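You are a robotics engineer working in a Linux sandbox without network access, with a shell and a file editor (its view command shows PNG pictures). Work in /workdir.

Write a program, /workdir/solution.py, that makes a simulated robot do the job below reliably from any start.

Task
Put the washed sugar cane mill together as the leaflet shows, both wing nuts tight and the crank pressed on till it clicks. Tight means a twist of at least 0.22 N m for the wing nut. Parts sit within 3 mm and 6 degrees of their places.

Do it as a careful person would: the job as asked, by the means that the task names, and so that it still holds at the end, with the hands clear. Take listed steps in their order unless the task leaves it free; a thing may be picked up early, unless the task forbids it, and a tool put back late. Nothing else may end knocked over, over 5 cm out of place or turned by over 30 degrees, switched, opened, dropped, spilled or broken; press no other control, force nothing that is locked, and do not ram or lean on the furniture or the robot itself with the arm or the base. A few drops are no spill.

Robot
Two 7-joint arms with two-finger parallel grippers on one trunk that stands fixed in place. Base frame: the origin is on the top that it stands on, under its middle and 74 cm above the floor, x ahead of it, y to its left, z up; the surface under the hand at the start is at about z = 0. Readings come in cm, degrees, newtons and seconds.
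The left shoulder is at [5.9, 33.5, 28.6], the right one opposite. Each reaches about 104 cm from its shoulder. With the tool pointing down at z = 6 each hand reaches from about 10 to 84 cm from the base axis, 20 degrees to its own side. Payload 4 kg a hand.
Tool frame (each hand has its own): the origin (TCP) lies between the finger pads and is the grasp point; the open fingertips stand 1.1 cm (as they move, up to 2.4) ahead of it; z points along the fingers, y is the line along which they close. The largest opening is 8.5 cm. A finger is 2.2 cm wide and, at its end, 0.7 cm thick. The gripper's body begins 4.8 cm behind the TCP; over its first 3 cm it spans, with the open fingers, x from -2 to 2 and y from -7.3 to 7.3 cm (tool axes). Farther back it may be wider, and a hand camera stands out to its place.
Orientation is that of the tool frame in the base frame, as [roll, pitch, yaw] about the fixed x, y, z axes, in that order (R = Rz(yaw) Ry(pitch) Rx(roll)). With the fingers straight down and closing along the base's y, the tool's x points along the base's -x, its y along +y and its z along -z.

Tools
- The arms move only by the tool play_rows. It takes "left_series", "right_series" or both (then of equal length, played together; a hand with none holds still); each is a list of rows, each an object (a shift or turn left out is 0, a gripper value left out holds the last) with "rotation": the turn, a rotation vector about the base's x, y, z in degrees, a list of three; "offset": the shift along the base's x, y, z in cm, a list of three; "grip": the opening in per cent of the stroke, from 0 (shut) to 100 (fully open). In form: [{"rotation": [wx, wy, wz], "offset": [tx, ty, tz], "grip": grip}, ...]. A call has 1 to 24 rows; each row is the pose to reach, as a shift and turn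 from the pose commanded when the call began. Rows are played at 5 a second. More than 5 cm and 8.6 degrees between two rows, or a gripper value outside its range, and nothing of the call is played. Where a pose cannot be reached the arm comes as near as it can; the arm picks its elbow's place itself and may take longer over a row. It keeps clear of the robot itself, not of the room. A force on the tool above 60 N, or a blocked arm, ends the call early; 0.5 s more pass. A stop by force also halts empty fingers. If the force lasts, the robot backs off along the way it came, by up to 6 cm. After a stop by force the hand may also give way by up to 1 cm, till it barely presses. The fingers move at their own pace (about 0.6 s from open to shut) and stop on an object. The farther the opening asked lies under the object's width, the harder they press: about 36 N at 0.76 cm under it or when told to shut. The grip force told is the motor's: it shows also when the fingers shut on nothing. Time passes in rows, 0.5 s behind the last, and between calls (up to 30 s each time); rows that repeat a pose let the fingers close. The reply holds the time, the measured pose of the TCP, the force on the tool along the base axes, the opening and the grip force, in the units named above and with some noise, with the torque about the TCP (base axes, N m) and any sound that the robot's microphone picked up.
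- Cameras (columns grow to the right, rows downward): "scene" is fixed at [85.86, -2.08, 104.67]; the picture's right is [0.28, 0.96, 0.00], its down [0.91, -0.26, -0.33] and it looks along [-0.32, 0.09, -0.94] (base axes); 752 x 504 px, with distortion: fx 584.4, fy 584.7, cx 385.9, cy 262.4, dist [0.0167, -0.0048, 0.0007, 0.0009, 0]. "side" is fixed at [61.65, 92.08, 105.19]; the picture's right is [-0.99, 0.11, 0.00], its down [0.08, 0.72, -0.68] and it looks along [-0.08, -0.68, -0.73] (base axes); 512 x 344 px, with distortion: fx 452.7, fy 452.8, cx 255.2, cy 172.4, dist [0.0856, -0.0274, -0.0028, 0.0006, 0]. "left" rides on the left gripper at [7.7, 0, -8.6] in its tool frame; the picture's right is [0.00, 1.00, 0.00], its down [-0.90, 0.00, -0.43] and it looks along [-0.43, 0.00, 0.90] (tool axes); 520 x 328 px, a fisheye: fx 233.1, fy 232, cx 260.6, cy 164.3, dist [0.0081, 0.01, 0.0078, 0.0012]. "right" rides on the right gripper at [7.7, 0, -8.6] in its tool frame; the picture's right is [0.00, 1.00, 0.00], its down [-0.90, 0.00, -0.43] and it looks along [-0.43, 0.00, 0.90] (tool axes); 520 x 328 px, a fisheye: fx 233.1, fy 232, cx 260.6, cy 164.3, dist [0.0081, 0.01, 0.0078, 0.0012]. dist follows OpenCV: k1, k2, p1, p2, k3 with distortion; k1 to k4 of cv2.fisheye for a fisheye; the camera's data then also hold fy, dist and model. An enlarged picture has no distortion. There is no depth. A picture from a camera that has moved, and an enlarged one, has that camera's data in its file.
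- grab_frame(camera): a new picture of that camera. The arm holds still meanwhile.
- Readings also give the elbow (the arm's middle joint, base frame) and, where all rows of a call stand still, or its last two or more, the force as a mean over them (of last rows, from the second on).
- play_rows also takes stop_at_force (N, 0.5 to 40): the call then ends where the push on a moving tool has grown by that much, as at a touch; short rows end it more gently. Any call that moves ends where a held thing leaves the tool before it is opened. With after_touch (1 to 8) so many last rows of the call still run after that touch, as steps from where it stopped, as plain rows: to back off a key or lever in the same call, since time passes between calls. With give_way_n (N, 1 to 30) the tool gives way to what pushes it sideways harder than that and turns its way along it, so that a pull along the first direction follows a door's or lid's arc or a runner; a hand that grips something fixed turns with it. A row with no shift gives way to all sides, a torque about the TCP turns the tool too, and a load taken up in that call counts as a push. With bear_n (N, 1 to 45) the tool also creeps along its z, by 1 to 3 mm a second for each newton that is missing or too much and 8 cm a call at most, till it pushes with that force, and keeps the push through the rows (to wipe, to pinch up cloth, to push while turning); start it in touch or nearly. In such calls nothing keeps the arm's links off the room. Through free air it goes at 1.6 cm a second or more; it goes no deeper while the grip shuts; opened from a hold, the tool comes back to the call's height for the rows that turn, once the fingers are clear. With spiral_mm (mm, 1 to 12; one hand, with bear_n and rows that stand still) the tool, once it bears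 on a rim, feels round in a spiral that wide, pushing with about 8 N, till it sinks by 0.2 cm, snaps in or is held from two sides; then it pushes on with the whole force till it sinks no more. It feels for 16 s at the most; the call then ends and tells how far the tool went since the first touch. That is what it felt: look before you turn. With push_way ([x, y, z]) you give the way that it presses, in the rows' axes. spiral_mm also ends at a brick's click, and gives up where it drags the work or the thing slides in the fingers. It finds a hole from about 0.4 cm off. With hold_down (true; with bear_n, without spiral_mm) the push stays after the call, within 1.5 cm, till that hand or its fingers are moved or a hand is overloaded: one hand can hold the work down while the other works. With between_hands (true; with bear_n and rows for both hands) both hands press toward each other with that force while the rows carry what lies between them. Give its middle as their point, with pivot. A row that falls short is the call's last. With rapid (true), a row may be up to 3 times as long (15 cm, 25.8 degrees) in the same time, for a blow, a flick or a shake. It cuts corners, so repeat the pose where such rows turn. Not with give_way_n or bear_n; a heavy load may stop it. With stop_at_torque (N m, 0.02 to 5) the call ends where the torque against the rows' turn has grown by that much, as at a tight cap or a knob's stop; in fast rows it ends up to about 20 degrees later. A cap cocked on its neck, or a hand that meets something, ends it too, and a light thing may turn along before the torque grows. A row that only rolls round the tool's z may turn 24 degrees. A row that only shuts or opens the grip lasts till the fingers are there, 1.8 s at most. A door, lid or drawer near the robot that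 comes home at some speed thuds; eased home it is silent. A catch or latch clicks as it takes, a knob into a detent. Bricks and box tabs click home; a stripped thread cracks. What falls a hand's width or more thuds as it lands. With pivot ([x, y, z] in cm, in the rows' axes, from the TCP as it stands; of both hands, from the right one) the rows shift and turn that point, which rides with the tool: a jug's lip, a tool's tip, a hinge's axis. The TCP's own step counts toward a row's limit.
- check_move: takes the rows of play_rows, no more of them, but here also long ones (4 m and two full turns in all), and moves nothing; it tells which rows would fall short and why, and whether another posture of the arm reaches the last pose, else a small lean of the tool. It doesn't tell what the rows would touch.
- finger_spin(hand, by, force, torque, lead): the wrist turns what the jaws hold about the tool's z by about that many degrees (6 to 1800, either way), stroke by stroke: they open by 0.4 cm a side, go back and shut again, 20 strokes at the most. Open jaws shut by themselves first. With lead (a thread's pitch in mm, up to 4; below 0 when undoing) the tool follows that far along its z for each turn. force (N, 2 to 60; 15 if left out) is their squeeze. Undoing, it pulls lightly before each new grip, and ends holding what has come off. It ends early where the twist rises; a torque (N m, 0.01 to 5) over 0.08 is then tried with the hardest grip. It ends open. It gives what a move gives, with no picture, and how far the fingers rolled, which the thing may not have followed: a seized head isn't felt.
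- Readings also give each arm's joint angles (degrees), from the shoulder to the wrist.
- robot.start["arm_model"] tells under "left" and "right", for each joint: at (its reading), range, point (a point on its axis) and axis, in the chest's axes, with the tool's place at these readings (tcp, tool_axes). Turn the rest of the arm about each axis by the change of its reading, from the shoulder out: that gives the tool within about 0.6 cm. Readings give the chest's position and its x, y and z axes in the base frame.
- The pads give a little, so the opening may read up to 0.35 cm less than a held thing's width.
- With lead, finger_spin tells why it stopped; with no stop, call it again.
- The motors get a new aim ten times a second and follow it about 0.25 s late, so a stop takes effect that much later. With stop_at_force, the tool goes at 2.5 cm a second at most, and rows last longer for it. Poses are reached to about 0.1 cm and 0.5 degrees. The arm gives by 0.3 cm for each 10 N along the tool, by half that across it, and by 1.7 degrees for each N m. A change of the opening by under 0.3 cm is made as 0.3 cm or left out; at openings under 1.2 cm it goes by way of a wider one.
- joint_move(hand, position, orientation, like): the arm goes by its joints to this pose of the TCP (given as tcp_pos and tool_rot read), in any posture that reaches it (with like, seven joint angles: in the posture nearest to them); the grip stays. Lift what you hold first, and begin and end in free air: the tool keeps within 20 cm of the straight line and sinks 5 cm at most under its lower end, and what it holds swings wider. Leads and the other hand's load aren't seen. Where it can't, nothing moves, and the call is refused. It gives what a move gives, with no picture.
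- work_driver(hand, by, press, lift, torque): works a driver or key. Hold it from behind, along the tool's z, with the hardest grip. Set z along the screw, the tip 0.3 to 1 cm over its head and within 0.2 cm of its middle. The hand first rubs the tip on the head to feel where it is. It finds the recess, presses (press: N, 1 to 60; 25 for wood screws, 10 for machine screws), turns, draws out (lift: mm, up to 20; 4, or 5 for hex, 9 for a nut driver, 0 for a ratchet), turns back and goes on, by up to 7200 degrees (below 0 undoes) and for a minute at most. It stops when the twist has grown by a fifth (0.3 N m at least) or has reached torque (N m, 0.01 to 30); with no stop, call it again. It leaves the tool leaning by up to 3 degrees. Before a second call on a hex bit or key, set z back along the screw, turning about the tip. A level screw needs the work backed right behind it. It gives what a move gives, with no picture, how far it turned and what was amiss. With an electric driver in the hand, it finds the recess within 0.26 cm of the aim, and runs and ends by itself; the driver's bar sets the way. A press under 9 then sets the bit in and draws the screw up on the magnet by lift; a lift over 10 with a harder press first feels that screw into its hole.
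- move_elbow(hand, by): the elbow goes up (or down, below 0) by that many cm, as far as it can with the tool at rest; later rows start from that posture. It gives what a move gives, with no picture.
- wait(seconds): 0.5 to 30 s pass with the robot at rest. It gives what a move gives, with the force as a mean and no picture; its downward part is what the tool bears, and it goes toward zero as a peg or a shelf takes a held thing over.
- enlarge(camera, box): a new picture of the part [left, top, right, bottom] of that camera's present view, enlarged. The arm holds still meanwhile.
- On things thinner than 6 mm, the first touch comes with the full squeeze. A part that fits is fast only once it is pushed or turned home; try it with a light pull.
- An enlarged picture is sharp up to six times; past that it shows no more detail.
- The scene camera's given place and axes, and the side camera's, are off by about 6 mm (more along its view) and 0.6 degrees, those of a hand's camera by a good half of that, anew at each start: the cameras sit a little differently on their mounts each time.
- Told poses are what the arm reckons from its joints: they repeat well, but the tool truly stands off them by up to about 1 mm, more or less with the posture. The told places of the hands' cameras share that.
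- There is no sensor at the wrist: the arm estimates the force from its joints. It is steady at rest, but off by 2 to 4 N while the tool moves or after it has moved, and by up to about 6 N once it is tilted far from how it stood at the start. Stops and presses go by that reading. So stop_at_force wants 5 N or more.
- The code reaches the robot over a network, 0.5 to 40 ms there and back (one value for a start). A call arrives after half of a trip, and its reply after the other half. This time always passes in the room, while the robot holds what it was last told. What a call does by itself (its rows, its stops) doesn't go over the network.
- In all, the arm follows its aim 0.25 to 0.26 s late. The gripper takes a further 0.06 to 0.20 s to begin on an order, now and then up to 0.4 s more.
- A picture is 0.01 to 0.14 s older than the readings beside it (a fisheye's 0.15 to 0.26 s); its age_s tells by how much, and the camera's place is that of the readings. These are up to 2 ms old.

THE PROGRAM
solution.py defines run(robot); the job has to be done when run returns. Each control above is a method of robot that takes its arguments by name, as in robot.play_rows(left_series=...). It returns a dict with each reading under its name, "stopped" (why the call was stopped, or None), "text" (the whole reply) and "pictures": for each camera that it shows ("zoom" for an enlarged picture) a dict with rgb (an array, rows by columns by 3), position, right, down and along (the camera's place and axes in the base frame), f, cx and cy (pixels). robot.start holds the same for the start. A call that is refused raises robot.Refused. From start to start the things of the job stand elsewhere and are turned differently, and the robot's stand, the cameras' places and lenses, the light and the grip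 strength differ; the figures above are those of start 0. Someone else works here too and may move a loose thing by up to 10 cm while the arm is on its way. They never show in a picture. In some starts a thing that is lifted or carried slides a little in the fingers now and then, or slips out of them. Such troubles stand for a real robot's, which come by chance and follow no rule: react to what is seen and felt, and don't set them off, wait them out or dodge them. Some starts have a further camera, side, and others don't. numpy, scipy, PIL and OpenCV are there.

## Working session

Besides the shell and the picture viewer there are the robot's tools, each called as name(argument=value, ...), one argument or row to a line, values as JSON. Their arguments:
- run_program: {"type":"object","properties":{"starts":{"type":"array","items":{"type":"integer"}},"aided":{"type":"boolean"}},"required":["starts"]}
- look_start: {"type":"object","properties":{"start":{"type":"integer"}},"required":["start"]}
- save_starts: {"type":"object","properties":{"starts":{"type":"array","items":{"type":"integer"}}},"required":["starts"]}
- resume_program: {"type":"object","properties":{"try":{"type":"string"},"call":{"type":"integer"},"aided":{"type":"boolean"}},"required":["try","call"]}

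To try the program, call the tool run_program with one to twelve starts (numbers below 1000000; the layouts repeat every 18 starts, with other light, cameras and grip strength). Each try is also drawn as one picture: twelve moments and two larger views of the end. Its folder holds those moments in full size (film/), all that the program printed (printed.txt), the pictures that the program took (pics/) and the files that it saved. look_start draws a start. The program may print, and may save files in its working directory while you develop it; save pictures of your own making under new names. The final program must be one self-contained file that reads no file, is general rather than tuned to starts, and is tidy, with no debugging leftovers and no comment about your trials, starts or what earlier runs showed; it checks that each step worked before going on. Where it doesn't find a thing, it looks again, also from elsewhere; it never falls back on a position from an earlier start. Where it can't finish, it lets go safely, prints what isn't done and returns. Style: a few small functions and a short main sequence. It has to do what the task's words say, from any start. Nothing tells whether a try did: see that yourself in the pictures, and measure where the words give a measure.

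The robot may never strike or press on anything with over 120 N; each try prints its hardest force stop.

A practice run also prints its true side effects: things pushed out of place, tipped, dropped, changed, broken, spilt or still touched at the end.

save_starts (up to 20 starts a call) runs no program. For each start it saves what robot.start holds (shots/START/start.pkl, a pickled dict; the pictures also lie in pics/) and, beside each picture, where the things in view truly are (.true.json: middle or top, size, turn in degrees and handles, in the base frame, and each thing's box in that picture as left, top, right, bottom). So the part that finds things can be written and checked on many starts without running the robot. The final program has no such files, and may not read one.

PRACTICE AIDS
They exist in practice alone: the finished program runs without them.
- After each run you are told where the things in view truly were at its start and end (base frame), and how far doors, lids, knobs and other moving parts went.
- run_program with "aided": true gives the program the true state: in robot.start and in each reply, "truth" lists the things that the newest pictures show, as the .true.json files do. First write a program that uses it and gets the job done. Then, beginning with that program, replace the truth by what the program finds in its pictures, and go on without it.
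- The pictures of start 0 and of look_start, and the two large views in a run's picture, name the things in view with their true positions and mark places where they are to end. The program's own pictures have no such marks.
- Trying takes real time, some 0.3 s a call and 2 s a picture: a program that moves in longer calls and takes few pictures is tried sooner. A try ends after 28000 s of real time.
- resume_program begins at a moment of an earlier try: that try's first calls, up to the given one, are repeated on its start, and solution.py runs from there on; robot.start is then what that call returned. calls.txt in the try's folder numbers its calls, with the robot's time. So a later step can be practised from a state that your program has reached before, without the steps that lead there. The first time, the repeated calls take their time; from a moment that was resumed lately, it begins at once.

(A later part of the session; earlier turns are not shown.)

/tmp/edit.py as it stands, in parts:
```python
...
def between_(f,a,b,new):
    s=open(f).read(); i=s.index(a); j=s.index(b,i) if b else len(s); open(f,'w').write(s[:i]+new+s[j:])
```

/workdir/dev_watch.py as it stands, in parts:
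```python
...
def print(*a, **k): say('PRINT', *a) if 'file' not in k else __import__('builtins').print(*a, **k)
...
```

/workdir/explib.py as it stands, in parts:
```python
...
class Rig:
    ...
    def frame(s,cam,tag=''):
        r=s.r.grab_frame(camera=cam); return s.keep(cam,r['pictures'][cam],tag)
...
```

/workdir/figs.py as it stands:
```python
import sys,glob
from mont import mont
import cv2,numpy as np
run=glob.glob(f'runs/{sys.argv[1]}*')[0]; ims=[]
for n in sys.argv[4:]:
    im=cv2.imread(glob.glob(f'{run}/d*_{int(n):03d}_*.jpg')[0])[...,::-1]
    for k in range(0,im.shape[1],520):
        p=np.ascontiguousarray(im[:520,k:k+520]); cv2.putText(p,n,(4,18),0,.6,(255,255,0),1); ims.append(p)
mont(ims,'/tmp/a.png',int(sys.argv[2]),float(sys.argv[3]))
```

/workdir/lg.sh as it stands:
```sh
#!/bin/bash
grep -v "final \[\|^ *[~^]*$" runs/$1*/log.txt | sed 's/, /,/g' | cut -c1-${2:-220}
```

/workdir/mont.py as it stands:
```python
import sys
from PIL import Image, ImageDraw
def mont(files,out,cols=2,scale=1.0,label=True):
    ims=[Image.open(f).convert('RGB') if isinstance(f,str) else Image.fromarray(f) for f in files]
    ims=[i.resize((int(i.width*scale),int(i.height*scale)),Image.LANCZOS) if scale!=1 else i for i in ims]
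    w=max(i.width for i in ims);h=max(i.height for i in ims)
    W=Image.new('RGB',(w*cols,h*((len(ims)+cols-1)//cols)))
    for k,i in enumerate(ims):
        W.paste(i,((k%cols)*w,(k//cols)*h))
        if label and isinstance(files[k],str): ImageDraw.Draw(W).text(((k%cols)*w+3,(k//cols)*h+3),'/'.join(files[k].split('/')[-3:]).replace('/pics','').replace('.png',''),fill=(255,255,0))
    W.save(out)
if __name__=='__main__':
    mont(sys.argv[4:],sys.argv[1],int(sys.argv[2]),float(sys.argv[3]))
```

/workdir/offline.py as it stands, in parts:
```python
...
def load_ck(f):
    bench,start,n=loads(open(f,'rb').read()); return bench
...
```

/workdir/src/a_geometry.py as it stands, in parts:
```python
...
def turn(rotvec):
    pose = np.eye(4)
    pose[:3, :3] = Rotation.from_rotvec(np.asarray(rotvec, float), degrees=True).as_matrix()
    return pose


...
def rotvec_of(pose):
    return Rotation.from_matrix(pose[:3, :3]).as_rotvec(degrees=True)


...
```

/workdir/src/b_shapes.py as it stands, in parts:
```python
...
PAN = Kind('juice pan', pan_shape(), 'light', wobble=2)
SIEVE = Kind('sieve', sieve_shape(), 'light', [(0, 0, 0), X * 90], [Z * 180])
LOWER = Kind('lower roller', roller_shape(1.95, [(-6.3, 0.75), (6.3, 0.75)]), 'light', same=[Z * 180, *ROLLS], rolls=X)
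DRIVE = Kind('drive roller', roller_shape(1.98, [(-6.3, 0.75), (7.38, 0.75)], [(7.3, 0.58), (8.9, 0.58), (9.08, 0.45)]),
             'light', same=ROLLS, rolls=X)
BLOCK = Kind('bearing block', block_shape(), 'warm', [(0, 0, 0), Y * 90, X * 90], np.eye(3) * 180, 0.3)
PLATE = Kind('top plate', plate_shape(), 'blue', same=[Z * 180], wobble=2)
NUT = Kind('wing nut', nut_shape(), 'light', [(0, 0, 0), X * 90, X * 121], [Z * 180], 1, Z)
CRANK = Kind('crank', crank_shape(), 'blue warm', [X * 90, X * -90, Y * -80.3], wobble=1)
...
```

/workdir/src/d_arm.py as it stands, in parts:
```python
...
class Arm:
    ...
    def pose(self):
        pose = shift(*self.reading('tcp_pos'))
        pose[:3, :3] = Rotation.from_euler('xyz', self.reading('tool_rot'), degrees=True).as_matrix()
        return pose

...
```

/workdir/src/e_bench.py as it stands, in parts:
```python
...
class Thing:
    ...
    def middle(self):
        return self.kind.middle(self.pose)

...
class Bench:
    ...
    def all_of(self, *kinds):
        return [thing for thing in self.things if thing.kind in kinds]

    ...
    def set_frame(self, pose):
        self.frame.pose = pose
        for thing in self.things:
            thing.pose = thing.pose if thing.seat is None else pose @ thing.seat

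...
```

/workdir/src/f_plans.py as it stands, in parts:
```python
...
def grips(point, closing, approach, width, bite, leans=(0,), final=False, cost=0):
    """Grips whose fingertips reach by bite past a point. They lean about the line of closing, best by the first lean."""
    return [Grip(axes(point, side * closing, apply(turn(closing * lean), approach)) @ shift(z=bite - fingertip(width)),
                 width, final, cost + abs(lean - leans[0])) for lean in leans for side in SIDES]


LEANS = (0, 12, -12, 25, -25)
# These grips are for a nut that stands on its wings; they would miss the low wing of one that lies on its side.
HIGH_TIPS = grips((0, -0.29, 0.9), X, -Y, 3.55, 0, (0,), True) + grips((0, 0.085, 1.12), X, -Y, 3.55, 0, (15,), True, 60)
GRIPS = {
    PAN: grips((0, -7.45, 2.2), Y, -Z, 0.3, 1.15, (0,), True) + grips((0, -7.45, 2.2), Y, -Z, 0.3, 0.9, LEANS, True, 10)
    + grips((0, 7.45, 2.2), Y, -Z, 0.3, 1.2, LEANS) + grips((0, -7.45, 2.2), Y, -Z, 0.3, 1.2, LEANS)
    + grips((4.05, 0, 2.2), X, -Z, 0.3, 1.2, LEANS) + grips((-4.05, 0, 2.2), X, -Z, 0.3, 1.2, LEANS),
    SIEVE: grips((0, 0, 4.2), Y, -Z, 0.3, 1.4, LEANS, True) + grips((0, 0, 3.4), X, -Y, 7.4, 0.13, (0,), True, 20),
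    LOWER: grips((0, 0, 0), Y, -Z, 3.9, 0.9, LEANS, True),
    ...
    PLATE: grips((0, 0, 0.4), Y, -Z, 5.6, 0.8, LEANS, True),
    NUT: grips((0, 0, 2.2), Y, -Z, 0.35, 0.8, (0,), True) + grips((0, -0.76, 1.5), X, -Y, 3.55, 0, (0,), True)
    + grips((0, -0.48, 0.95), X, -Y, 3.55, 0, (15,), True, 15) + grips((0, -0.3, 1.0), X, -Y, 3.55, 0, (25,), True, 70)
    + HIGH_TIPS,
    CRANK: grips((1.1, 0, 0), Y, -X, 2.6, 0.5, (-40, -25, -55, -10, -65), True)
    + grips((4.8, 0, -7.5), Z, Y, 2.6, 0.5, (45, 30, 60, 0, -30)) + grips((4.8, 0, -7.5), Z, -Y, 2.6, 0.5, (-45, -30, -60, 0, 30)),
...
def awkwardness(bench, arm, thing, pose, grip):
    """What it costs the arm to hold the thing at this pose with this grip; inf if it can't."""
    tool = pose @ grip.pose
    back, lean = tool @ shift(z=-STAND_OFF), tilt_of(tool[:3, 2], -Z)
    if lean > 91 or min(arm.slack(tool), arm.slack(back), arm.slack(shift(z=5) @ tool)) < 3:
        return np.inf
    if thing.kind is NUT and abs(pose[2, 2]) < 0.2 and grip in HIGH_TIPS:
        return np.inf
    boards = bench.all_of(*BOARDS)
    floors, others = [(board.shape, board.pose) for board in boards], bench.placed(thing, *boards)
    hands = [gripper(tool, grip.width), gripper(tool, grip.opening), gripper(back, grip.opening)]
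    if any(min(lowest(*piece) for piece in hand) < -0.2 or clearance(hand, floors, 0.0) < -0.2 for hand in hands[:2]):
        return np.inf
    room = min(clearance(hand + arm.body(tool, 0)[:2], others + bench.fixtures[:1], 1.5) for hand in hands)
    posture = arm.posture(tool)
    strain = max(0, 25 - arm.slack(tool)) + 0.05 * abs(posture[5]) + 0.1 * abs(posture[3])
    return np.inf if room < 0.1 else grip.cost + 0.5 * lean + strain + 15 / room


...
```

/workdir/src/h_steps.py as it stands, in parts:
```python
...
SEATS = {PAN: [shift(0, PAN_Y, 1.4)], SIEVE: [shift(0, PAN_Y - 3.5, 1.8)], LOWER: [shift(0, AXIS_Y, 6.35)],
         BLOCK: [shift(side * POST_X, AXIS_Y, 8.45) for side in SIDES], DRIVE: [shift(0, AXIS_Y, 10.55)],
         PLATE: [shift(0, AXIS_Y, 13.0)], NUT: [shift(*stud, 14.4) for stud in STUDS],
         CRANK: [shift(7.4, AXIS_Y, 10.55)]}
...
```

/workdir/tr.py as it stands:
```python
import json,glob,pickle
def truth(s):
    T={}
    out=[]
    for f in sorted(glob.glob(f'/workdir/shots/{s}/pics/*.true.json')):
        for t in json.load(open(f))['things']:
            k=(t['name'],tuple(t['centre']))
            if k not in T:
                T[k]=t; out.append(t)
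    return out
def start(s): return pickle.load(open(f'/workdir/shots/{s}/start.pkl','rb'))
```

View /workdir/runs/029_start37/film.png

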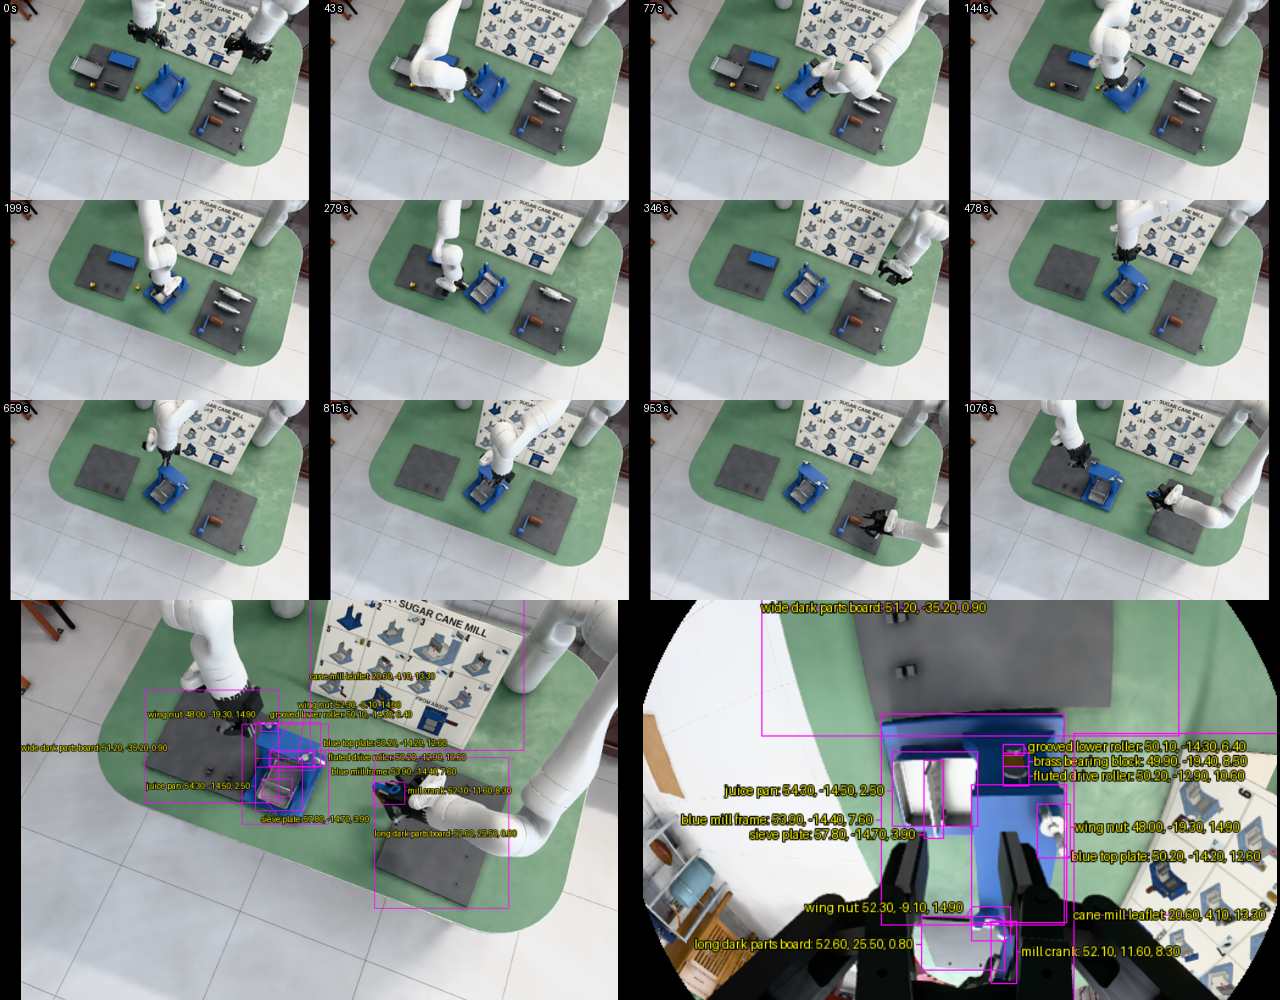

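```bash
cd /workdir && ./lg.sh 029_start37 260 | awk '/^\[675 /{f=1} f' | head -50; sed -n '696,712p' runs/029_start37/calls.txt | cut -c1-250; ./lg.sh 029_start38 220 | grep "plan\|PRINT\|stopped\|tight\|fast\|snap\|play_rows\|shut to\|lowered\|taken" | head -120
```

```text
[675 758s]    grasp ['crank'] moved [-0.0,0.02,0.0,-0.1,-0.2,0.0] share 0.83 fig 128 err [-0.04,0.01,0.03] yaw 149.2/150.0 tilt 80.4/10 (call 675)
[678 760s]    shut to 2.56 [1.3,1.9,1.1]
[680 761s]    held ['crank'] moved [-0.08,-0.0,-0.01,-0.0,0.1,-0.1] share 0.7 fig 129 err [0.03,-0.05,0.1] yaw 151.3/150.0 tilt 80.6/10 (call 680)
[680 761s]    held ['crank'] moved [-0.01,-0.01,-0.06,0.0,1.1,-0.1] share 0.74 fig 130 err [-0.07,0.02,-0.03] yaw 150.9/150.0 tilt 79.6/10 (call 680)
[681 762s] taken crank width 2.56 force 33.5 [0.1,-0.5,-1.1] in hand [0.07,-0.0,-0.04,0.0,0.1,0.1]
[683 765s]     move_elbow left hand out of reach,approached as far as the arm can: row 1
[686 767s]    see_frame ['frame'] moved [0.01,0.02,0.02,-0.0,-0.0,-0.1] share 0.77 fig 131 
[686 767s]    held ['crank'] moved [0.0,-0.0,-0.06,-0.0,-0.0,-0.0] share 0.12 fig 132 err [0.92,2.11,0.69] yaw 68.7/-110.0 tilt 0.2/121 (call 683)
[686 767s]    held ['crank'] moved [0.01,-0.01,-0.39,-0.0,2.4,-0.0] share 0.28 fig 133 err [0.87,1.97,0.24] yaw 68.6/-110.0 tilt 2.6/121 (call 683)
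[689 771s]    see_frame ['frame'] moved [-0.05,-0.07,0.01,0.0,0.0,0.2] share 0.78 fig 134 
[689 771s]    held ['crank'] moved [-0.0,-0.0,0.03,-0.0,0.0,-0.0] share 0.09 fig 135 err [0.54,1.59,-2.35] yaw 68.8/-113.0 tilt 0.3/145 (call 687)
[689 771s]    held ['crank'] moved [-0.0,-0.0,0.18,-0.0,1.9,-0.0] share 0.2 fig 136 err [0.49,1.46,-2.3] yaw 68.8/-113.0 tilt 1.7/145 (call 687)
[695 778s]    shut to 5.6 [4.6,0.8,-0.2]
[695 778s] holder [33.0,31.0,99.0,10.0,41.0,137.0] [4.6,0.8,-0.2]
[697 780s]    see_frame ['frame'] moved [0.03,0.03,-0.0,0.0,0.0,0.0] share 0.78 fig 137 
[697 780s]    held ['crank'] moved [-0.0,-0.01,0.05,-0.1,0.0,-0.0] share 0.1 fig 138 err [0.65,1.61,-2.23] yaw 69.3/-112.0 tilt 0.2/146 (call 691)
[697 780s]    held ['crank'] moved [-0.0,-0.0,-0.11,-0.0,2.1,-0.0] share 0.19 fig 139 err [0.59,1.47,-2.5] yaw 69.3/-112.0 tilt 2.2/146 (call 691)
[700 784s]    see_frame ['frame'] moved [0.0,-0.02,0.01,0.0,0.0,-0.0] share 0.78 fig 140 
[700 784s]    held ['crank'] moved [-0.0,-0.01,0.0,-0.0,0.0,-0.0] share 0.12 fig 141 err [0.4,1.25,-2.42] yaw 69.0/-112.0 tilt 0.3/146 (call 691)
[700 784s]    held ['crank'] moved [-0.0,-0.0,0.02,-0.0,2.0,-0.0] share 0.21 fig 142 err [0.34,1.12,-2.51] yaw 69.0/-112.0 tilt 1.7/146 (call 691)
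[703 788s]    see_frame ['frame'] moved [0.01,0.01,0.01,0.0,0.0,-0.0] share 0.8 fig 143 
[703 788s]    held ['crank'] moved [-0.0,-0.0,0.02,-0.0,0.0,-0.0] share 0.13 fig 144 err [0.42,1.23,-2.34] yaw 69.1/-112.0 tilt 0.2/146 (call 691)
[703 788s]    held ['crank'] moved [-0.0,-0.0,0.08,-0.0,1.9,-0.0] share 0.2 fig 145 err [0.36,1.1,-2.39] yaw 69.2/-112.0 tilt 1.7/146 (call 691)
[705 792s]     play_rows stopped in row 5 (left hand): FORCE
[707 812s]     play_rows the left tool went since the first touch: [0.15,-0.49,-0.27] stopped in row 3 (left hand): it sank and bears again,or is held from two sides; the commanded pose is now the measured one
[707 812s] PRINT g: the crank does not go in
[710 820s]     play_rows stopped in row 7 (right hand): the held thing left the tool; the commanded pose is now the measured one
[710 820s] PRINT g: the right arm was stopped on its way
Traceback (most recent call last):
  File "solution.py",line 1711,in run
    try: dev_main(bench)
  File "solution.py",line 1701,in dev_main
    if thing.seat is None: attempt(bench,3,fit_part,thing,seat)
  File "solution.py",line 1525,in attempt
    raise Trouble(f'{step.__name__} failed {tries} times')
<run_path>.Trouble: g failed 3 times
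[710 820s] PRINT Trouble('g failed 3 times')
[710 820s] [0.2]
[710 820s] CHECKPOINT end
[710 820s] cpu 88.86109874
696 1051.8 s wait
697 1051.8 s enlarge
698 1052.9 s play_rows
699 1053.9 s wait
700 1053.9 s enlarge
701 1055.0 s play_rows
702 1056.0 s wait
703 1056.0 s enlarge
704 1057.1 s play_rows
705 1058.5 s play_rows
706 1059.2 s play_rows
707 1071.1 s play_rows
708 1072.1 s wait
709 1074.0 s play_rows
710 1076.0 s play_rows
[73 120s] plan juice pan right grip 0 final True pick [-5.0,58.0,62.0,-1.0,62.0,55.0] put [37.0,52.0,74.0,0.0,54.0,-91.0] [46.85,-2.35,1.41]
[82 126s]    shut to 0.28 [1.4,0.8,0.1]
[85 130s] taken juice pan width 0.28 force 35.7 [2.0,0.3,-2.0] in hand [0.02,0.08,0.01,-0.1,0.0,-0.1]
[102 158s] lowered [-0.09,-0.22,1.29,0.1,0.0,0.2] F [1.3,0.9,0.4] T [-0.1,0.1,0.29] w 0.28 roll -92.0 elbow 5.9 168.6
[113 169s] plan sieve right grip 0 final True pick [18.0,58.0,57.0,0.0,64.0,63.0] put [37.0,46.0,83.0,-0.0,51.0,88.0] [49.58,-0.24,1.81]
[122 179s]    shut to 0.28 [0.2,1.6,1.6]
[125 182s] taken sieve width 0.28 force 35.6 [2.1,1.3,-0.3] in hand [-0.02,0.01,-0.0,0.1,-0.0,-0.0]
[134 196s] lowered [-0.03,-3.76,1.82,-0.1,-0.1,-179.9] F [1.7,-0.2,3.3] T [0.03,0.3,0.19] w 0.28 roll 88.0 elbow 5.9 208.4
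[148 208s] plan lower roller left grip 1 final True pick [-12.0,35.0,136.0,-44.0,31.0,75.0] put [-52.0,44.0,87.0,16.0,50.0,-11.0] [43.67,-4.89,6.35]
[156 213s]    shut to 4.0 [-0.1,-0.3,3.7]
[159 216s] taken lower roller width 4.0 force 40.6 [1.1,0.4,-5.1] in hand [-0.02,0.09,0.01,4.6,0.1,0.0]
[172 231s]     play_rows stopped in row 3 (left hand): FORCE
[174 242s]     play_rows the left tool went since the first touch: [-0.27,0.31,-6.6]
[174 242s] PRINT g: the lower roller does not go in
[182 255s]     play_rows stopped in row 4 (left hand): FORCE
[200 269s] plan lower roller left grip 1 final True pick [-12.0,35.0,136.0,-45.0,31.0,74.0] put [-52.0,44.0,87.0,16.0,50.0,-11.0] [43.72,-4.9,6.38]
[208 274s]    shut to 4.05 [0.5,1.5,2.8]
[211 277s] taken lower roller width 4.05 force 41.2 [0.9,0.3,-4.8] in hand [0.0,0.06,0.0,2.7,-0.0,-0.0]
[221 291s] lowered [0.09,3.75,6.35,-14.8,0.1,0.3] F [0.5,1.4,-3.2] T [-0.02,-0.11,0.04] w 4.05 roll -11.0 elbow 1.7 331.7
[235 303s] plan bearing block right grip 0 final True pick [10.0,62.0,50.0,-0.0,68.0,-89.0] put [30.0,31.0,94.0,-0.0,55.0,-8.0] [46.96,-8.97,12.68]
[244 309s]    shut to 1.79 [0.4,-0.4,1.9]
[247 312s] taken bearing block width 1.79 force 41.1 [0.0,0.3,0.4] in hand [0.1,0.02,0.0,0.1,-0.1,-0.0]
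[256 323s] lowered [-5.23,3.75,12.6,0.2,0.2,0.3] F [0.1,0.7,1.9] T [-0.08,-0.01,0.02] w 1.79 roll -8.0 elbow 1.4 377.4
[267 331s] plan bearing block right grip 0 final True pick [25.0,50.0,80.0,-0.0,50.0,-86.0] put [43.0,31.0,95.0,-0.0,55.0,5.0] [40.4,-0.85,12.66]
[276 336s]    shut to 1.79 [1.3,0.3,0.3]
[279 339s] taken bearing block width 1.79 force 40.6 [2.0,-0.5,-0.4] in hand [-0.04,0.01,-0.01,0.0,0.0,0.0]
[291 353s] lowered [5.18,3.8,12.52,-0.0,-0.2,0.4] F [0.1,2.0,-0.2] T [-0.16,0.05,0.14] w 1.79 roll 4.0 elbow 1.4 417.2
[304 362s] plan drive roller left grip 5 final True pick [-55.0,31.0,132.0,-5.0,29.0,-7.0] put [-46.0,49.0,68.0,1.0,75.0,5.0] [43.67,-4.88,10.58]
[312 368s]    shut to 3.96 [0.8,0.3,0.5]
[315 371s] taken drive roller width 3.96 force 40.6 [-0.6,1.8,-6.7] in hand [0.07,-0.38,0.04,-15.8,-0.0,3.4]
[325 382s] lowered [0.03,3.75,10.55,16.1,-0.1,-0.1] F [0.8,-0.4,-3.4] T [-0.05,0.28,0.21] w 3.96 roll 5.0 elbow 3.3 461.2
[338 390s] plan top plate right grip 0 final True pick [5.0,48.0,86.0,0.0,46.0,-86.0] put [37.0,31.0,96.0,0.0,53.0,88.0] [43.7,-4.84,13.03]
[347 397s]    shut to 5.59 [1.1,1.7,2.3]
[350 399s] taken top plate width 5.59 force 40.9 [1.1,0.1,-5.4] in hand [0.02,0.02,0.01,-0.1,-0.1,-0.3]
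[360 410s] lowered [-0.02,3.72,13.0,0.1,-0.3,-179.8] F [2.4,0.6,-1.5] T [-0.08,0.22,0.18] w 5.59 roll 89.0 elbow 2.3 508.5
[373 422s] plan wing nut right grip 3 final True pick [73.0,63.0,54.0,0.0,64.0,41.0] put [-12.0,65.0,102.0,70.0,95.0,12.0] [45.46,-10.19,14.44]
[384 430s]    shut to 3.52 [0.6,-0.1,1.4]
[387 433s] taken wing nut width 3.52 force 41.7 [2.1,0.6,0.8] in hand [-0.08,0.47,0.23,17.6,0.4,-0.2]
[398 448s] lowered [-5.12,5.65,14.52,-0.1,-0.5,41.1] F [4.3,1.6,6.4] T [-0.42,-0.22,0.62] w 3.52 roll 12.0 elbow 1.7 567.2
[415 460s]    shut to 0.39 [0.1,0.0,-0.3]
[511 611s]     play_rows stopped in row 14 (left hand): the torque grew by the amount asked; the commanded pose is now the measured one
[511 611s] stopped [-5.16,5.65,13.84,-0.3,0.2,176.3] F [-0.4,2.5,-0.4] T [-0.3,-0.04,-0.41] w 0.39 roll 8.0 elbow 1.7 793.2
[512 613s] tight True [-5.17,5.64,13.84,-0.3,0.2,174.8] F [-1.8,2.2,0.4] T [-0.22,-0.19,0.33] w 0.44 roll 9.0 elbow 1.7 794.4
[514 614s] CHECKPOINT tight
[521 621s] plan wing nut left grip 12 final False pick [-18.0,40.0,137.0,33.0,33.0,3.0] put [-20.0,62.0,65.0,-2.0,83.0,-5.0] [47.94,15.03,0.76]
[529 626s]    shut to 1.63 [-1.7,-0.4,1.6]
[530 627s] taken wing nut width 1.63 force 41.3 [-0.9,-0.1,-2.8] in hand [-0.01,-0.0,-0.0,-0.1,0.3,0.0]
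[542 638s] plan wing nut left grip 3 final True pick [-20.0,43.0,103.0,-2.0,35.0,119.0] put [-0.0,64.0,113.0,-84.0,90.0,-3.0] [41.91,0.43,14.4]
[551 644s]    shut to 3.52 [-0.2,1.2,2.1]
[554 646s] taken wing nut width 3.52 force 41.1 [-1.7,1.3,-1.1] in hand [-0.06,-0.46,0.24,-17.8,-0.7,0.1]
[564 657s] lowered [5.16,1.91,14.51,-0.4,0.8,-116.1] F [-0.4,1.2,6.5] T [0.22,0.21,-0.23] w 3.52 roll -2.0 elbow 3.8 870.5
[580 668s]    shut to 0.39 [1.9,2.6,0.5]
[676 811s]     play_rows stopped in row 21 (right hand): the torque grew by the amount asked; the commanded pose is now the measured one
[676 811s] stopped [5.36,1.83,13.83,0.4,-1.0,-151.2] F [0.5,1.8,-0.4] T [-0.12,0.05,-0.36] w 0.39 roll 65.0 elbow 7.7 1094.2
[677 812s] tight True [5.36,1.83,13.83,0.4,-0.9,-152.9] F [1.7,1.0,-1.0] T [-0.05,0.04,0.3] w 0.44 roll 67.0 elbow 7.8 1095.4
[679 814s] CHECKPOINT tight
[689 823s] plan crank right grip 22 final False pick [78.0,68.0,49.0,-26.0,82.0,130.0] put [-45.0,66.0,79.0,42.0,85.0,15.0] [56.93,-44.5,0.2]
[702 832s]    shut to 2.6 [1.1,-0.7,1.7]
[703 833s] taken crank width 2.6 force 40.4 [-0.4,-0.8,0.5] in hand [-0.0,-0.0,-0.0,-0.0,0.0,0.0]
[718 853s] plan crank right grip 1 final True pick [-8.0,70.0,44.0,-6.0,95.0,-11.0] put [73.0,54.0,79.0,-40.0,83.0,143.0] [39.08,0.82,10.55]
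[726 857s]    shut to 2.55 [1.5,0.6,1.5]
[729 860s] taken crank width 2.55 force 40.8 [0.1,-0.5,0.2] in hand [-0.03,-0.01,0.01,0.0,-0.1,0.1]
[745 881s]    shut to 5.59 [2.7,5.6,1.2]
[752 893s]     play_rows stopped in row 5 (right hand): FORCE
[754 903s]     play_rows the right tool went since the first touch: [0.97,-1.19,-0.3] stopped in row 3 (right hand): it sank and bears again,or is held from two sides; the commanded pose is now the measured one
[755 908s]     play_rows heard: snap
[755 908s] snapped [7.17,3.74,10.13,-0.2,-2.5,0.5] F [-21.5,20.7,-0.3] T [0.34,0.25,-0.41] w 2.55 roll 142.0 elbow 7.3 1231.1
[757 912s] fast True [7.16,3.73,10.14,-0.2,-2.3,0.4] F [-20.2,19.2,-0.1] T [0.38,0.11,-0.37] w 2.55 roll 142.0 elbow 7.4 1233.4
```

```bash
cd /workdir && python3 figs.py 029_start37 4 0.7 130 131 133 136 && cp /tmp/a.png /tmp/a1.png; ./lg.sh 029_start38 260 | awk '/^\[159 /{f=1} /^\[182 /{f=0} f';  ./lg.sh 029_start38 260 | awk '/^\[726 /{f=1} f'
```

```text
[159 216s] taken lower roller width 4.0 force 40.6 [1.1,0.4,-5.1] in hand [-0.02,0.09,0.01,4.6,0.1,0.0]
[164 223s]    see_frame ['frame'] moved [0.07,-0.01,0.01,-0.0,-0.0,-0.2] share 0.82 fig 39 
[164 223s]    held ['lower roller'] moved [-0.0,0.01,-0.03,-0.0,0.0,-0.0] share 0.42 fig 40 err [-0.2,0.29,0.15] yaw 128.4/39.0 tilt 16.6/90 (call 164)
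[164 223s]    held ['lower roller'] moved [-0.0,0.02,-0.25,-0.0,5.9,-0.1] share 0.49 fig 41 err [-0.18,0.32,0.03] yaw 127.1/39.0 tilt 17.5/90 (call 161)
[167 225s]    see_frame ['frame'] moved [-0.0,0.02,0.03,-0.0,-0.0,0.0] share 0.83 fig 42 
[167 226s]    held ['lower roller'] moved [0.0,0.0,0.02,-0.0,-0.0,-0.0] share 0.49 fig 43 err [-0.21,0.34,0.18] yaw 128.4/36.0 tilt 16.8/92 (call 167)
[167 226s]    held ['lower roller'] moved [-0.01,0.0,-0.16,0.0,6.9,0.0] share 0.49 fig 44 err [-0.19,0.37,0.01] yaw 126.9/36.0 tilt 18.5/92 (call 167)
[170 228s]    see_frame ['frame'] moved [-0.02,-0.03,0.03,-0.0,-0.0,0.0] share 0.81 fig 45 
[170 228s]    held ['lower roller'] moved [0.0,0.0,0.03,0.0,0.0,-0.0] share 0.46 fig 46 err [-0.21,0.24,0.15] yaw 128.4/33.0 tilt 16.6/93 (call 170)
[170 229s]    held ['lower roller'] moved [-0.0,-0.0,-0.15,0.0,8.6,0.0] share 0.51 fig 47 err [-0.19,0.28,-0.04] yaw 126.7/33.0 tilt 18.7/93 (call 170)
[172 231s]     play_rows stopped in row 3 (left hand): FORCE
[174 242s]     play_rows the left tool went since the first touch: [-0.27,0.31,-6.6]
[174 242s] PRINT g: the lower roller does not go in
[179 252s]     move_elbow left hand out of reach,approached as far as the arm can: row 1
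[726 857s]    shut to 2.55 [1.5,0.6,1.5]
[728 859s]    held ['crank'] moved [0.03,-0.01,0.0,0.0,-0.1,-0.1] share 0.75 fig 143 err [-0.19,-0.05,0.0] yaw -175.7/-176.0 tilt 80.4/10 (call 728)
[728 859s]    held ['crank'] moved [0.02,-0.01,-0.13,0.0,-0.6,-0.1] share 0.67 fig 144 err [-0.15,-0.04,-0.09] yaw -175.7/-176.0 tilt 80.9/10 (call 728)
[729 860s] taken crank width 2.55 force 40.8 [0.1,-0.5,0.2] in hand [-0.03,-0.01,0.01,0.0,-0.1,0.1]
[731 864s]     move_elbow right hand out of reach,approached as far as the arm can: row 1
[735 867s]    see_frame ['frame'] moved [-0.05,0.05,0.03,0.0,-0.0,-0.1] share 0.77 fig 145 
[735 868s]    held ['crank'] moved [-0.01,0.0,-0.14,0.0,0.0,0.0] share 0.8 fig 146 err [0.12,0.09,-0.22] yaw 128.6/-61.0 tilt 0.4/90 (call 732)
[735 868s]    held ['crank'] moved [-0.0,0.0,-0.14,-0.0,0.8,0.0] share 0.81 fig 147 err [0.15,0.05,-0.27] yaw 128.6/-61.0 tilt 1.2/90 (call 732)
[738 871s]    see_frame ['frame'] moved [0.03,-0.03,-0.0,-0.0,0.0,0.2] share 0.73 fig 148 
[738 871s]    held ['crank'] moved [-0.01,0.0,-0.04,-0.0,0.0,0.0] share 0.81 fig 149 err [0.05,-0.04,-0.26] yaw 128.1/42.0 tilt 0.6/90 (call 738)
[738 871s]    held ['crank'] moved [0.0,0.0,-0.02,-0.0,0.8,0.0] share 0.82 fig 150 err [0.07,-0.07,-0.27] yaw 128.1/42.0 tilt 0.8/90 (call 738)
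[745 881s]    shut to 5.59 [2.7,5.6,1.2]
[745 881s] holder [-44.0,32.0,97.0,-2.0,40.0,8.0] [2.7,5.6,1.2]
[747 884s]    see_frame ['frame'] moved [0.03,0.02,0.0,-0.0,0.0,0.0] share 0.76 fig 151 
[747 884s]    held ['crank'] moved [-0.01,0.0,-0.02,-0.0,0.0,0.0] share 0.8 fig 152 err [0.03,-0.0,-0.35] yaw 128.6/-22.0 tilt 0.2/90 (call 739)
[747 884s]    held ['crank'] moved [0.01,0.0,0.01,-0.0,0.8,0.0] share 0.82 fig 153 err [0.05,-0.03,-0.36] yaw 128.6/-22.0 tilt 0.8/90 (call 739)
[750 888s]    see_frame ['frame'] moved [-0.04,0.05,0.01,-0.0,0.0,0.0] share 0.78 fig 154 
[750 888s]    held ['crank'] moved [-0.0,0.0,-0.01,-0.0,0.0,0.0] share 0.82 fig 155 err [0.03,-0.08,-0.33] yaw 128.6/-16.0 tilt 0.1/90 (call 750)
[750 889s]    held ['crank'] moved [0.01,0.0,0.03,-0.0,0.7,0.0] share 0.83 fig 156 err [0.05,-0.11,-0.32] yaw 128.6/-16.0 tilt 0.7/90 (call 750)
[752 893s]     play_rows stopped in row 5 (right hand): FORCE
[754 903s]     play_rows the right tool went since the first touch: [0.97,-1.19,-0.3] stopped in row 3 (right hand): it sank and bears again,or is held from two sides; the commanded pose is now the measured one
[755 908s]     play_rows heard: snap
[755 908s] snapped [7.17,3.74,10.13,-0.2,-2.5,0.5] F [-21.5,20.7,-0.3] T [0.34,0.25,-0.41] w 2.55 roll 142.0 elbow 7.3 1231.1
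[757 912s] fast True [7.16,3.73,10.14,-0.2,-2.3,0.4] F [-20.2,19.2,-0.1] T [0.38,0.11,-0.37] w 2.55 roll 142.0 elbow 7.4 1233.4
[757 912s] pressed [7.16,3.73,10.14,-0.2,-2.3,0.4] F [-20.2,19.2,-0.1] T [0.38,0.11,-0.37] w 2.55 roll 142.0 elbow 7.4 1233.4
[757 912s] let go at [7.16,3.73,10.14,-0.2,-2.3,0.4] z 10.15 force [-20.2,19.2,-0.1]
[759 917s] let go at [-0.05,3.67,12.82,-0.1,0.1,0.3] z 12.83 force [-2.6,1.5,-0.2]
[763 919s]    check_seat ['crank'] moved [0.08,-0.11,-0.01,-0.0,-0.0,0.1] share 0.83 fig 157 err [-0.08,-0.04,-0.0] yaw 128.7/-25.0 tilt 0.0/90 (call 763)
[763 919s]    check_seat ['crank'] moved [0.09,-0.15,-0.2,0.3,-0.1,0.4] share 0.87 fig 158 err [-0.06,-0.08,-0.19] yaw 129.0/-25.0 tilt 0.3/90 (call 763)
[763 919s] CHECKPOINT crank
[771 924s]     move_elbow right hand out of reach,approached as far as the arm can: row 1
[774 926s] ALL DONE
[774 926s] CHECKPOINT end
[774 926s] cpu 107.618102958
```

View /tmp/a1.png

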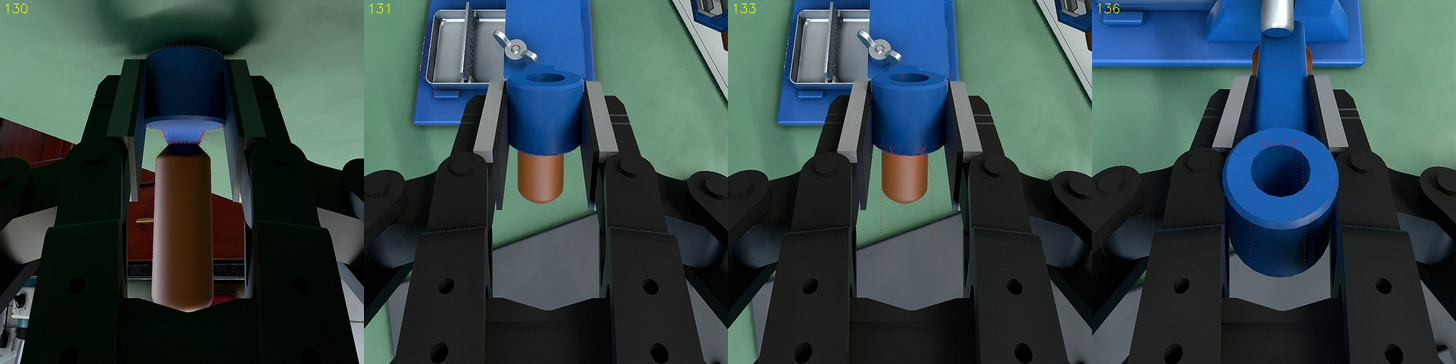

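```bash
cd /workdir && ./lg.sh 029_start38 260 | awk '/^\[148 /{f=1} /^\[164 /{f=0} f'; python3 figs.py 029_start38 4 0.7 37 40 41 46 && cp /tmp/a.png /tmp/a1.png; cat offline.py; cat figs.py; python3 - <<'E'
import json,glob
print(open(sorted(glob.glob('/workdir/shots/0/pics/*scene*.true.json'))[0]).read()[:900])
E
```

```text
[148 207s] sightings lower roller [(1.92,0.49),(1.06,0.27),(1.04,0.24),(0.94,0.23),(0.84,0.22),(0.83,0.24)] err [0.01,-0.08,-0.04] yaw 135.6/-135.0 tilt 5.2/90 (call 148)
[148 208s] plan lower roller left grip 1 final True pick [-12.0,35.0,136.0,-44.0,31.0,75.0] put [-52.0,44.0,87.0,16.0,50.0,-11.0] [43.67,-4.89,6.35]
[153 211s]    grasp ['lower roller'] moved [0.01,-0.08,-0.01,0.6,0.0,0.3] share 0.4 fig 36 err [0.07,-0.01,-0.05] yaw 135.9/-135.0 tilt 4.6/90 (call 153)
[156 213s]    shut to 4.0 [-0.1,-0.3,3.7]
[158 214s]    held ['lower roller'] moved [0.02,-0.02,-0.01,0.0,0.1,-0.0] share 0.54 fig 37 err [0.04,0.07,-0.05] yaw 136.2/-135.0 tilt 20.5/90 (call 158)
[158 215s]    held ['lower roller'] moved [0.03,-0.02,-0.06,0.0,-0.1,0.1] share 0.56 fig 38 err [0.02,0.06,-0.1] yaw 136.2/-135.0 tilt 20.5/90 (call 158)
[159 216s] taken lower roller width 4.0 force 40.6 [1.1,0.4,-5.1] in hand [-0.02,0.09,0.01,4.6,0.1,0.0]
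import os; os.environ["OPENBLAS_NUM_THREADS"]="1"; os.environ["OMP_NUM_THREADS"]="1"
import glob,pickle,json,sys,os
_main=__name__
__name__='offline'
exec('\n\n'.join(open(f).read() for f in sorted(glob.glob('/workdir/src/[a-z]_*.py')))+open('/workdir/dev_tail.py').read())
from mont import mont
import tr
class Mock:
    def __init__(self,s): self.start=tr.start(s%18)
def set_pose(arm,pose,width=None):
    arm.readings[arm.side+'_tcp_pos']=pose[:3,3].tolist(); arm.readings[arm.side+'_tool_rot']=Rotation.from_matrix(pose[:3,:3]).as_euler('xyz',degrees=True).tolist()
    if width is not None: arm.readings[arm.side+'_gripper_width']=width
def load_ck(f):
    bench,start,n=loads(open(f,'rb').read()); return bench
def load_pic(f,arm=None,width=8.5,mount=np.eye(4)):
    d=json.load(open(f[:-4]+'.json')); d={k:np.array(v) if isinstance(v,list) else v for k,v in d.items()}; d['rgb']=cv2.imread(f)[...,::-1].copy()
    P=Picture(d,mount)
    if arm: P.screens=gripper(P.told@inv(arm.camera),width)[:1]
    return P
def show(pics,items,out='/tmp/a.png',cols=3,scale=1):
    mont([dev_overlay(p,[(s,q,[]) for s,q in items]) for p in pics],out,cols,scale)
import sys,glob
from mont import mont
import cv2,numpy as np
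run=glob.glob(f'runs/{sys.argv[1]}*')[0]; ims=[]
for n in sys.argv[4:]:
    im=cv2.imread(glob.glob(f'{run}/d*_{int(n):03d}_*.jpg')[0])[...,::-1]
    for k in range(0,im.shape[1],520):
        p=np.ascontiguousarray(im[:520,k:k+520]); cv2.putText(p,n,(4,18),0,.6,(255,255,0),1); ims.append(p)
mont(ims,'/tmp/a.png',int(sys.argv[2]),float(sys.argv[3]))
{"time_s": 0.0, "things": [{"name": "blue mill frame", "centre": [46.1, -0.7, 7.6], "size": [15.0, 18.5, 15.2], "yaw": 117.0, "tilt": 0, "foot_top_z": [0.0, 15.2], "box": [270, 183, 393, 315]}, {"name": "juice pan", "centre": [74.0, -26.2, 1.9], "size": [8.2, 15.0, 2.2], "yaw": -133.0, "tilt": 0, "foot_top_z": [0.8, 3.0], "box": [179, 391, 268, 496]}, {"name": "sieve plate", "centre": [67.2, -13.4, 2.9], "size": [7.4, 0.3, 4.2], "yaw": 135.0, "tilt": 0, "foot_top_z": [0.8, 5.0], "box": [275, 359, 303, 401]}, {"name": "grooved lower roller", "centre": [24.7, 13.7, 2.8], "size": [4.0, 4.0, 12.6], "yaw": -132.0, "tilt": 90, "foot_top_z": [0.8, 4.8], "box": [355, 109, 389, 164]}, {"name": "fluted drive roller", "centre": [18.7, 9.0, 2.8], "size": [4.0, 4.0, 15.4], "yaw": -131.0, "tilt": 90, "foot_top_z": [0.8, 4.8], "box": [321, 86, 361, 149]}, {"name": "brass bearing block", "centre": [74.7
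```

View /tmp/a1.png

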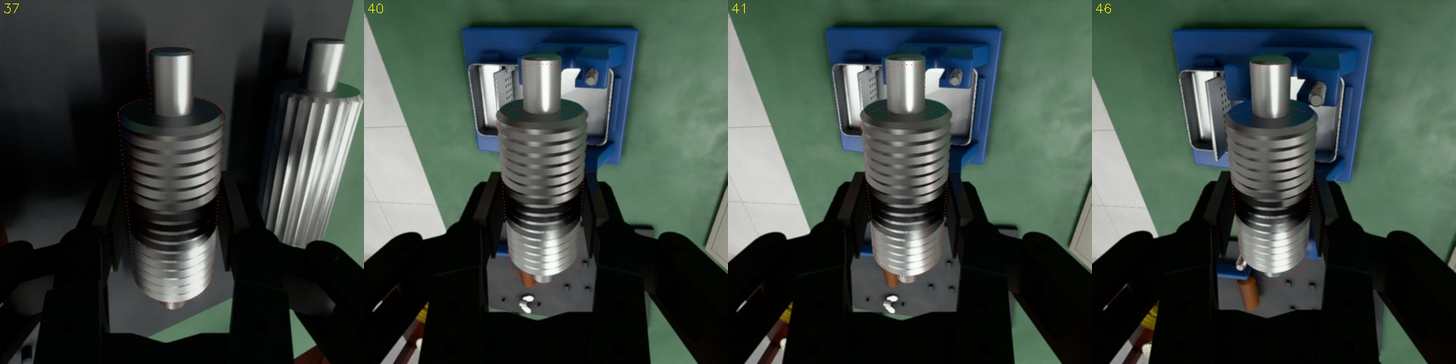

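```bash
cd /workdir && cat /tmp/edit.py; cat > /tmp/e1.py <<'E'
exec(open('/tmp/edit.py').read())
between_('src/f_plans.py',"# These grips are for a nut that stands","GRIPS = {","")
E
grep -n "HIGH_TIPS" src/*.py; python3 - <<'E'
import re
s=open('/workdir/src/f_plans.py').read()
a=s.index("# These grips are for a nut"); b=s.index("GRIPS = {")
s=s[:a]+s[b:]
a=s.index("    NUT: grips("); b=s.index("    CRANK: grips(")
s=s[:a]+"    NUT: grips((0, 0, 2.2), Y, -Z, 0.35, 0.8, (0,), True) + grips((0, -0.76, 1.5), X, -Y, 3.55, 0, (0,), True),\n"+s[b:]
s=s.replace("""    if thing.kind is NUT and abs(pose[2, 2]) < 0.2 and grip in HIGH_TIPS:
        return np.inf
""","")
open('/workdir/src/f_plans.py','w').write(s)
E
cat > /tmp/t1.py <<'E'
exec(open('/workdir/offline.py').read())
for s in map(int,sys.argv[1:]):
    b=load_ck(f'benches/{s}.pkl')
    for kind in (PAN,SIEVE,LOWER,BLOCK,DRIVE,PLATE):
        for thing,seat in zip(b.all_of(kind),SEATS[kind]): thing.seat=seat
    b.set_frame(b.frame.pose)
    nut=b.all_of(NUT)[0]; out=[]
    for seat in SEATS[NUT]:
        for arm in b.arms:
            cs=[min(awkwardness(b,arm,nut,b.frame.pose@seat@turn(Z*yaw),g) for g in GRIPS[NUT][2:]) for yaw in range(0,360,10)]
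            out.append(f"{arm.side[0]}:{np.isfinite(cs).sum()}({min(cs):.0f})")
        out.append('|')
    print(s,b.frame.middle.round(),round(rotvec_of(b.frame.pose)[2]),*out,flush=True)
E
(timeout 500 python3 /tmp/t1.py 0 1 2 3 4 5 6 7 8 > /tmp/o1 & timeout 500 python3 /tmp/t1.py 9 10 11 12 13 14 15 16 17 > /tmp/o2; wait); cat /tmp/o1 /tmp/o2
```

```text
def sub(f,a,b):
    s=open(f).read(); assert s.count(a)==1,(f,a,s.count(a)); open(f,'w').write(s.replace(a,b))
def between_(f,a,b,new):
    s=open(f).read(); i=s.index(a); j=s.index(b,i) if b else len(s); open(f,'w').write(s[:i]+new+s[j:])
src/f_plans.py:23:HIGH_TIPS = grips((0, -0.29, 0.9), X, -Y, 3.55, 0, (0,), True) + grips((0, 0.085, 1.12), X, -Y, 3.55, 0, (15,), True, 60)
src/f_plans.py:36:    + HIGH_TIPS,
src/f_plans.py:63:    if thing.kind is NUT and abs(pose[2, 2]) < 0.2 and grip in HIGH_TIPS:
0 [46. -1.  8.] 117 l:1(175) r:5(73) | l:5(71) r:2(162) |
1 [50. -3.  8.] 69 l:1(167) r:5(83) | l:6(77) r:3(159) |
2 [47. -2.  8.] 128 l:2(167) r:4(72) | l:5(72) r:3(99) |
3 [46. -5.  8.] 164 l:5(156) r:2(76) | l:6(72) r:4(74) |
4 [52. -7.  8.] 102 l:0(inf) r:5(72) | l:6(72) r:0(inf) |
5 [49.  7.  8.] 99 l:0(inf) r:5(72) | l:5(71) r:0(inf) |
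6 [46. -4.  8.] 127 l:1(167) r:3(72) | l:5(72) r:3(85) |
7 [51. -5.  8.] 73 l:1(168) r:5(75) | l:6(75) r:3(162) |
8 [47. 10.  8.] 97 l:0(inf) r:6(72) | l:5(70) r:1(169) |
9 [45. -4.  8.] 140 l:2(160) r:3(77) | l:6(72) r:2(79) |
10 [48. -4.  8.] 126 l:2(168) r:3(75) | l:6(72) r:3(99) |
11 [45. -2.  8.] 125 l:2(168) r:3(76) | l:5(71) r:1(102) |
12 [50. -1.  8.] 153 l:3(157) r:2(76) | l:5(73) r:3(73) |
13 [46. -3.  8.] 110 l:0(inf) r:4(77) | l:5(72) r:3(159) |
14 [46.  1.  8.] 112 l:0(inf) r:5(71) | l:5(72) r:0(inf) |
15 [49. -4.  8.] 152 l:3(157) r:2(76) | l:5(73) r:3(72) |
16 [52.  3.  8.] 109 l:1(86) r:5(72) | l:6(72) r:0(inf) |
17 [49. -1.  8.] 126 l:4(157) r:5(80) | l:6(72) r:3(101) |
```

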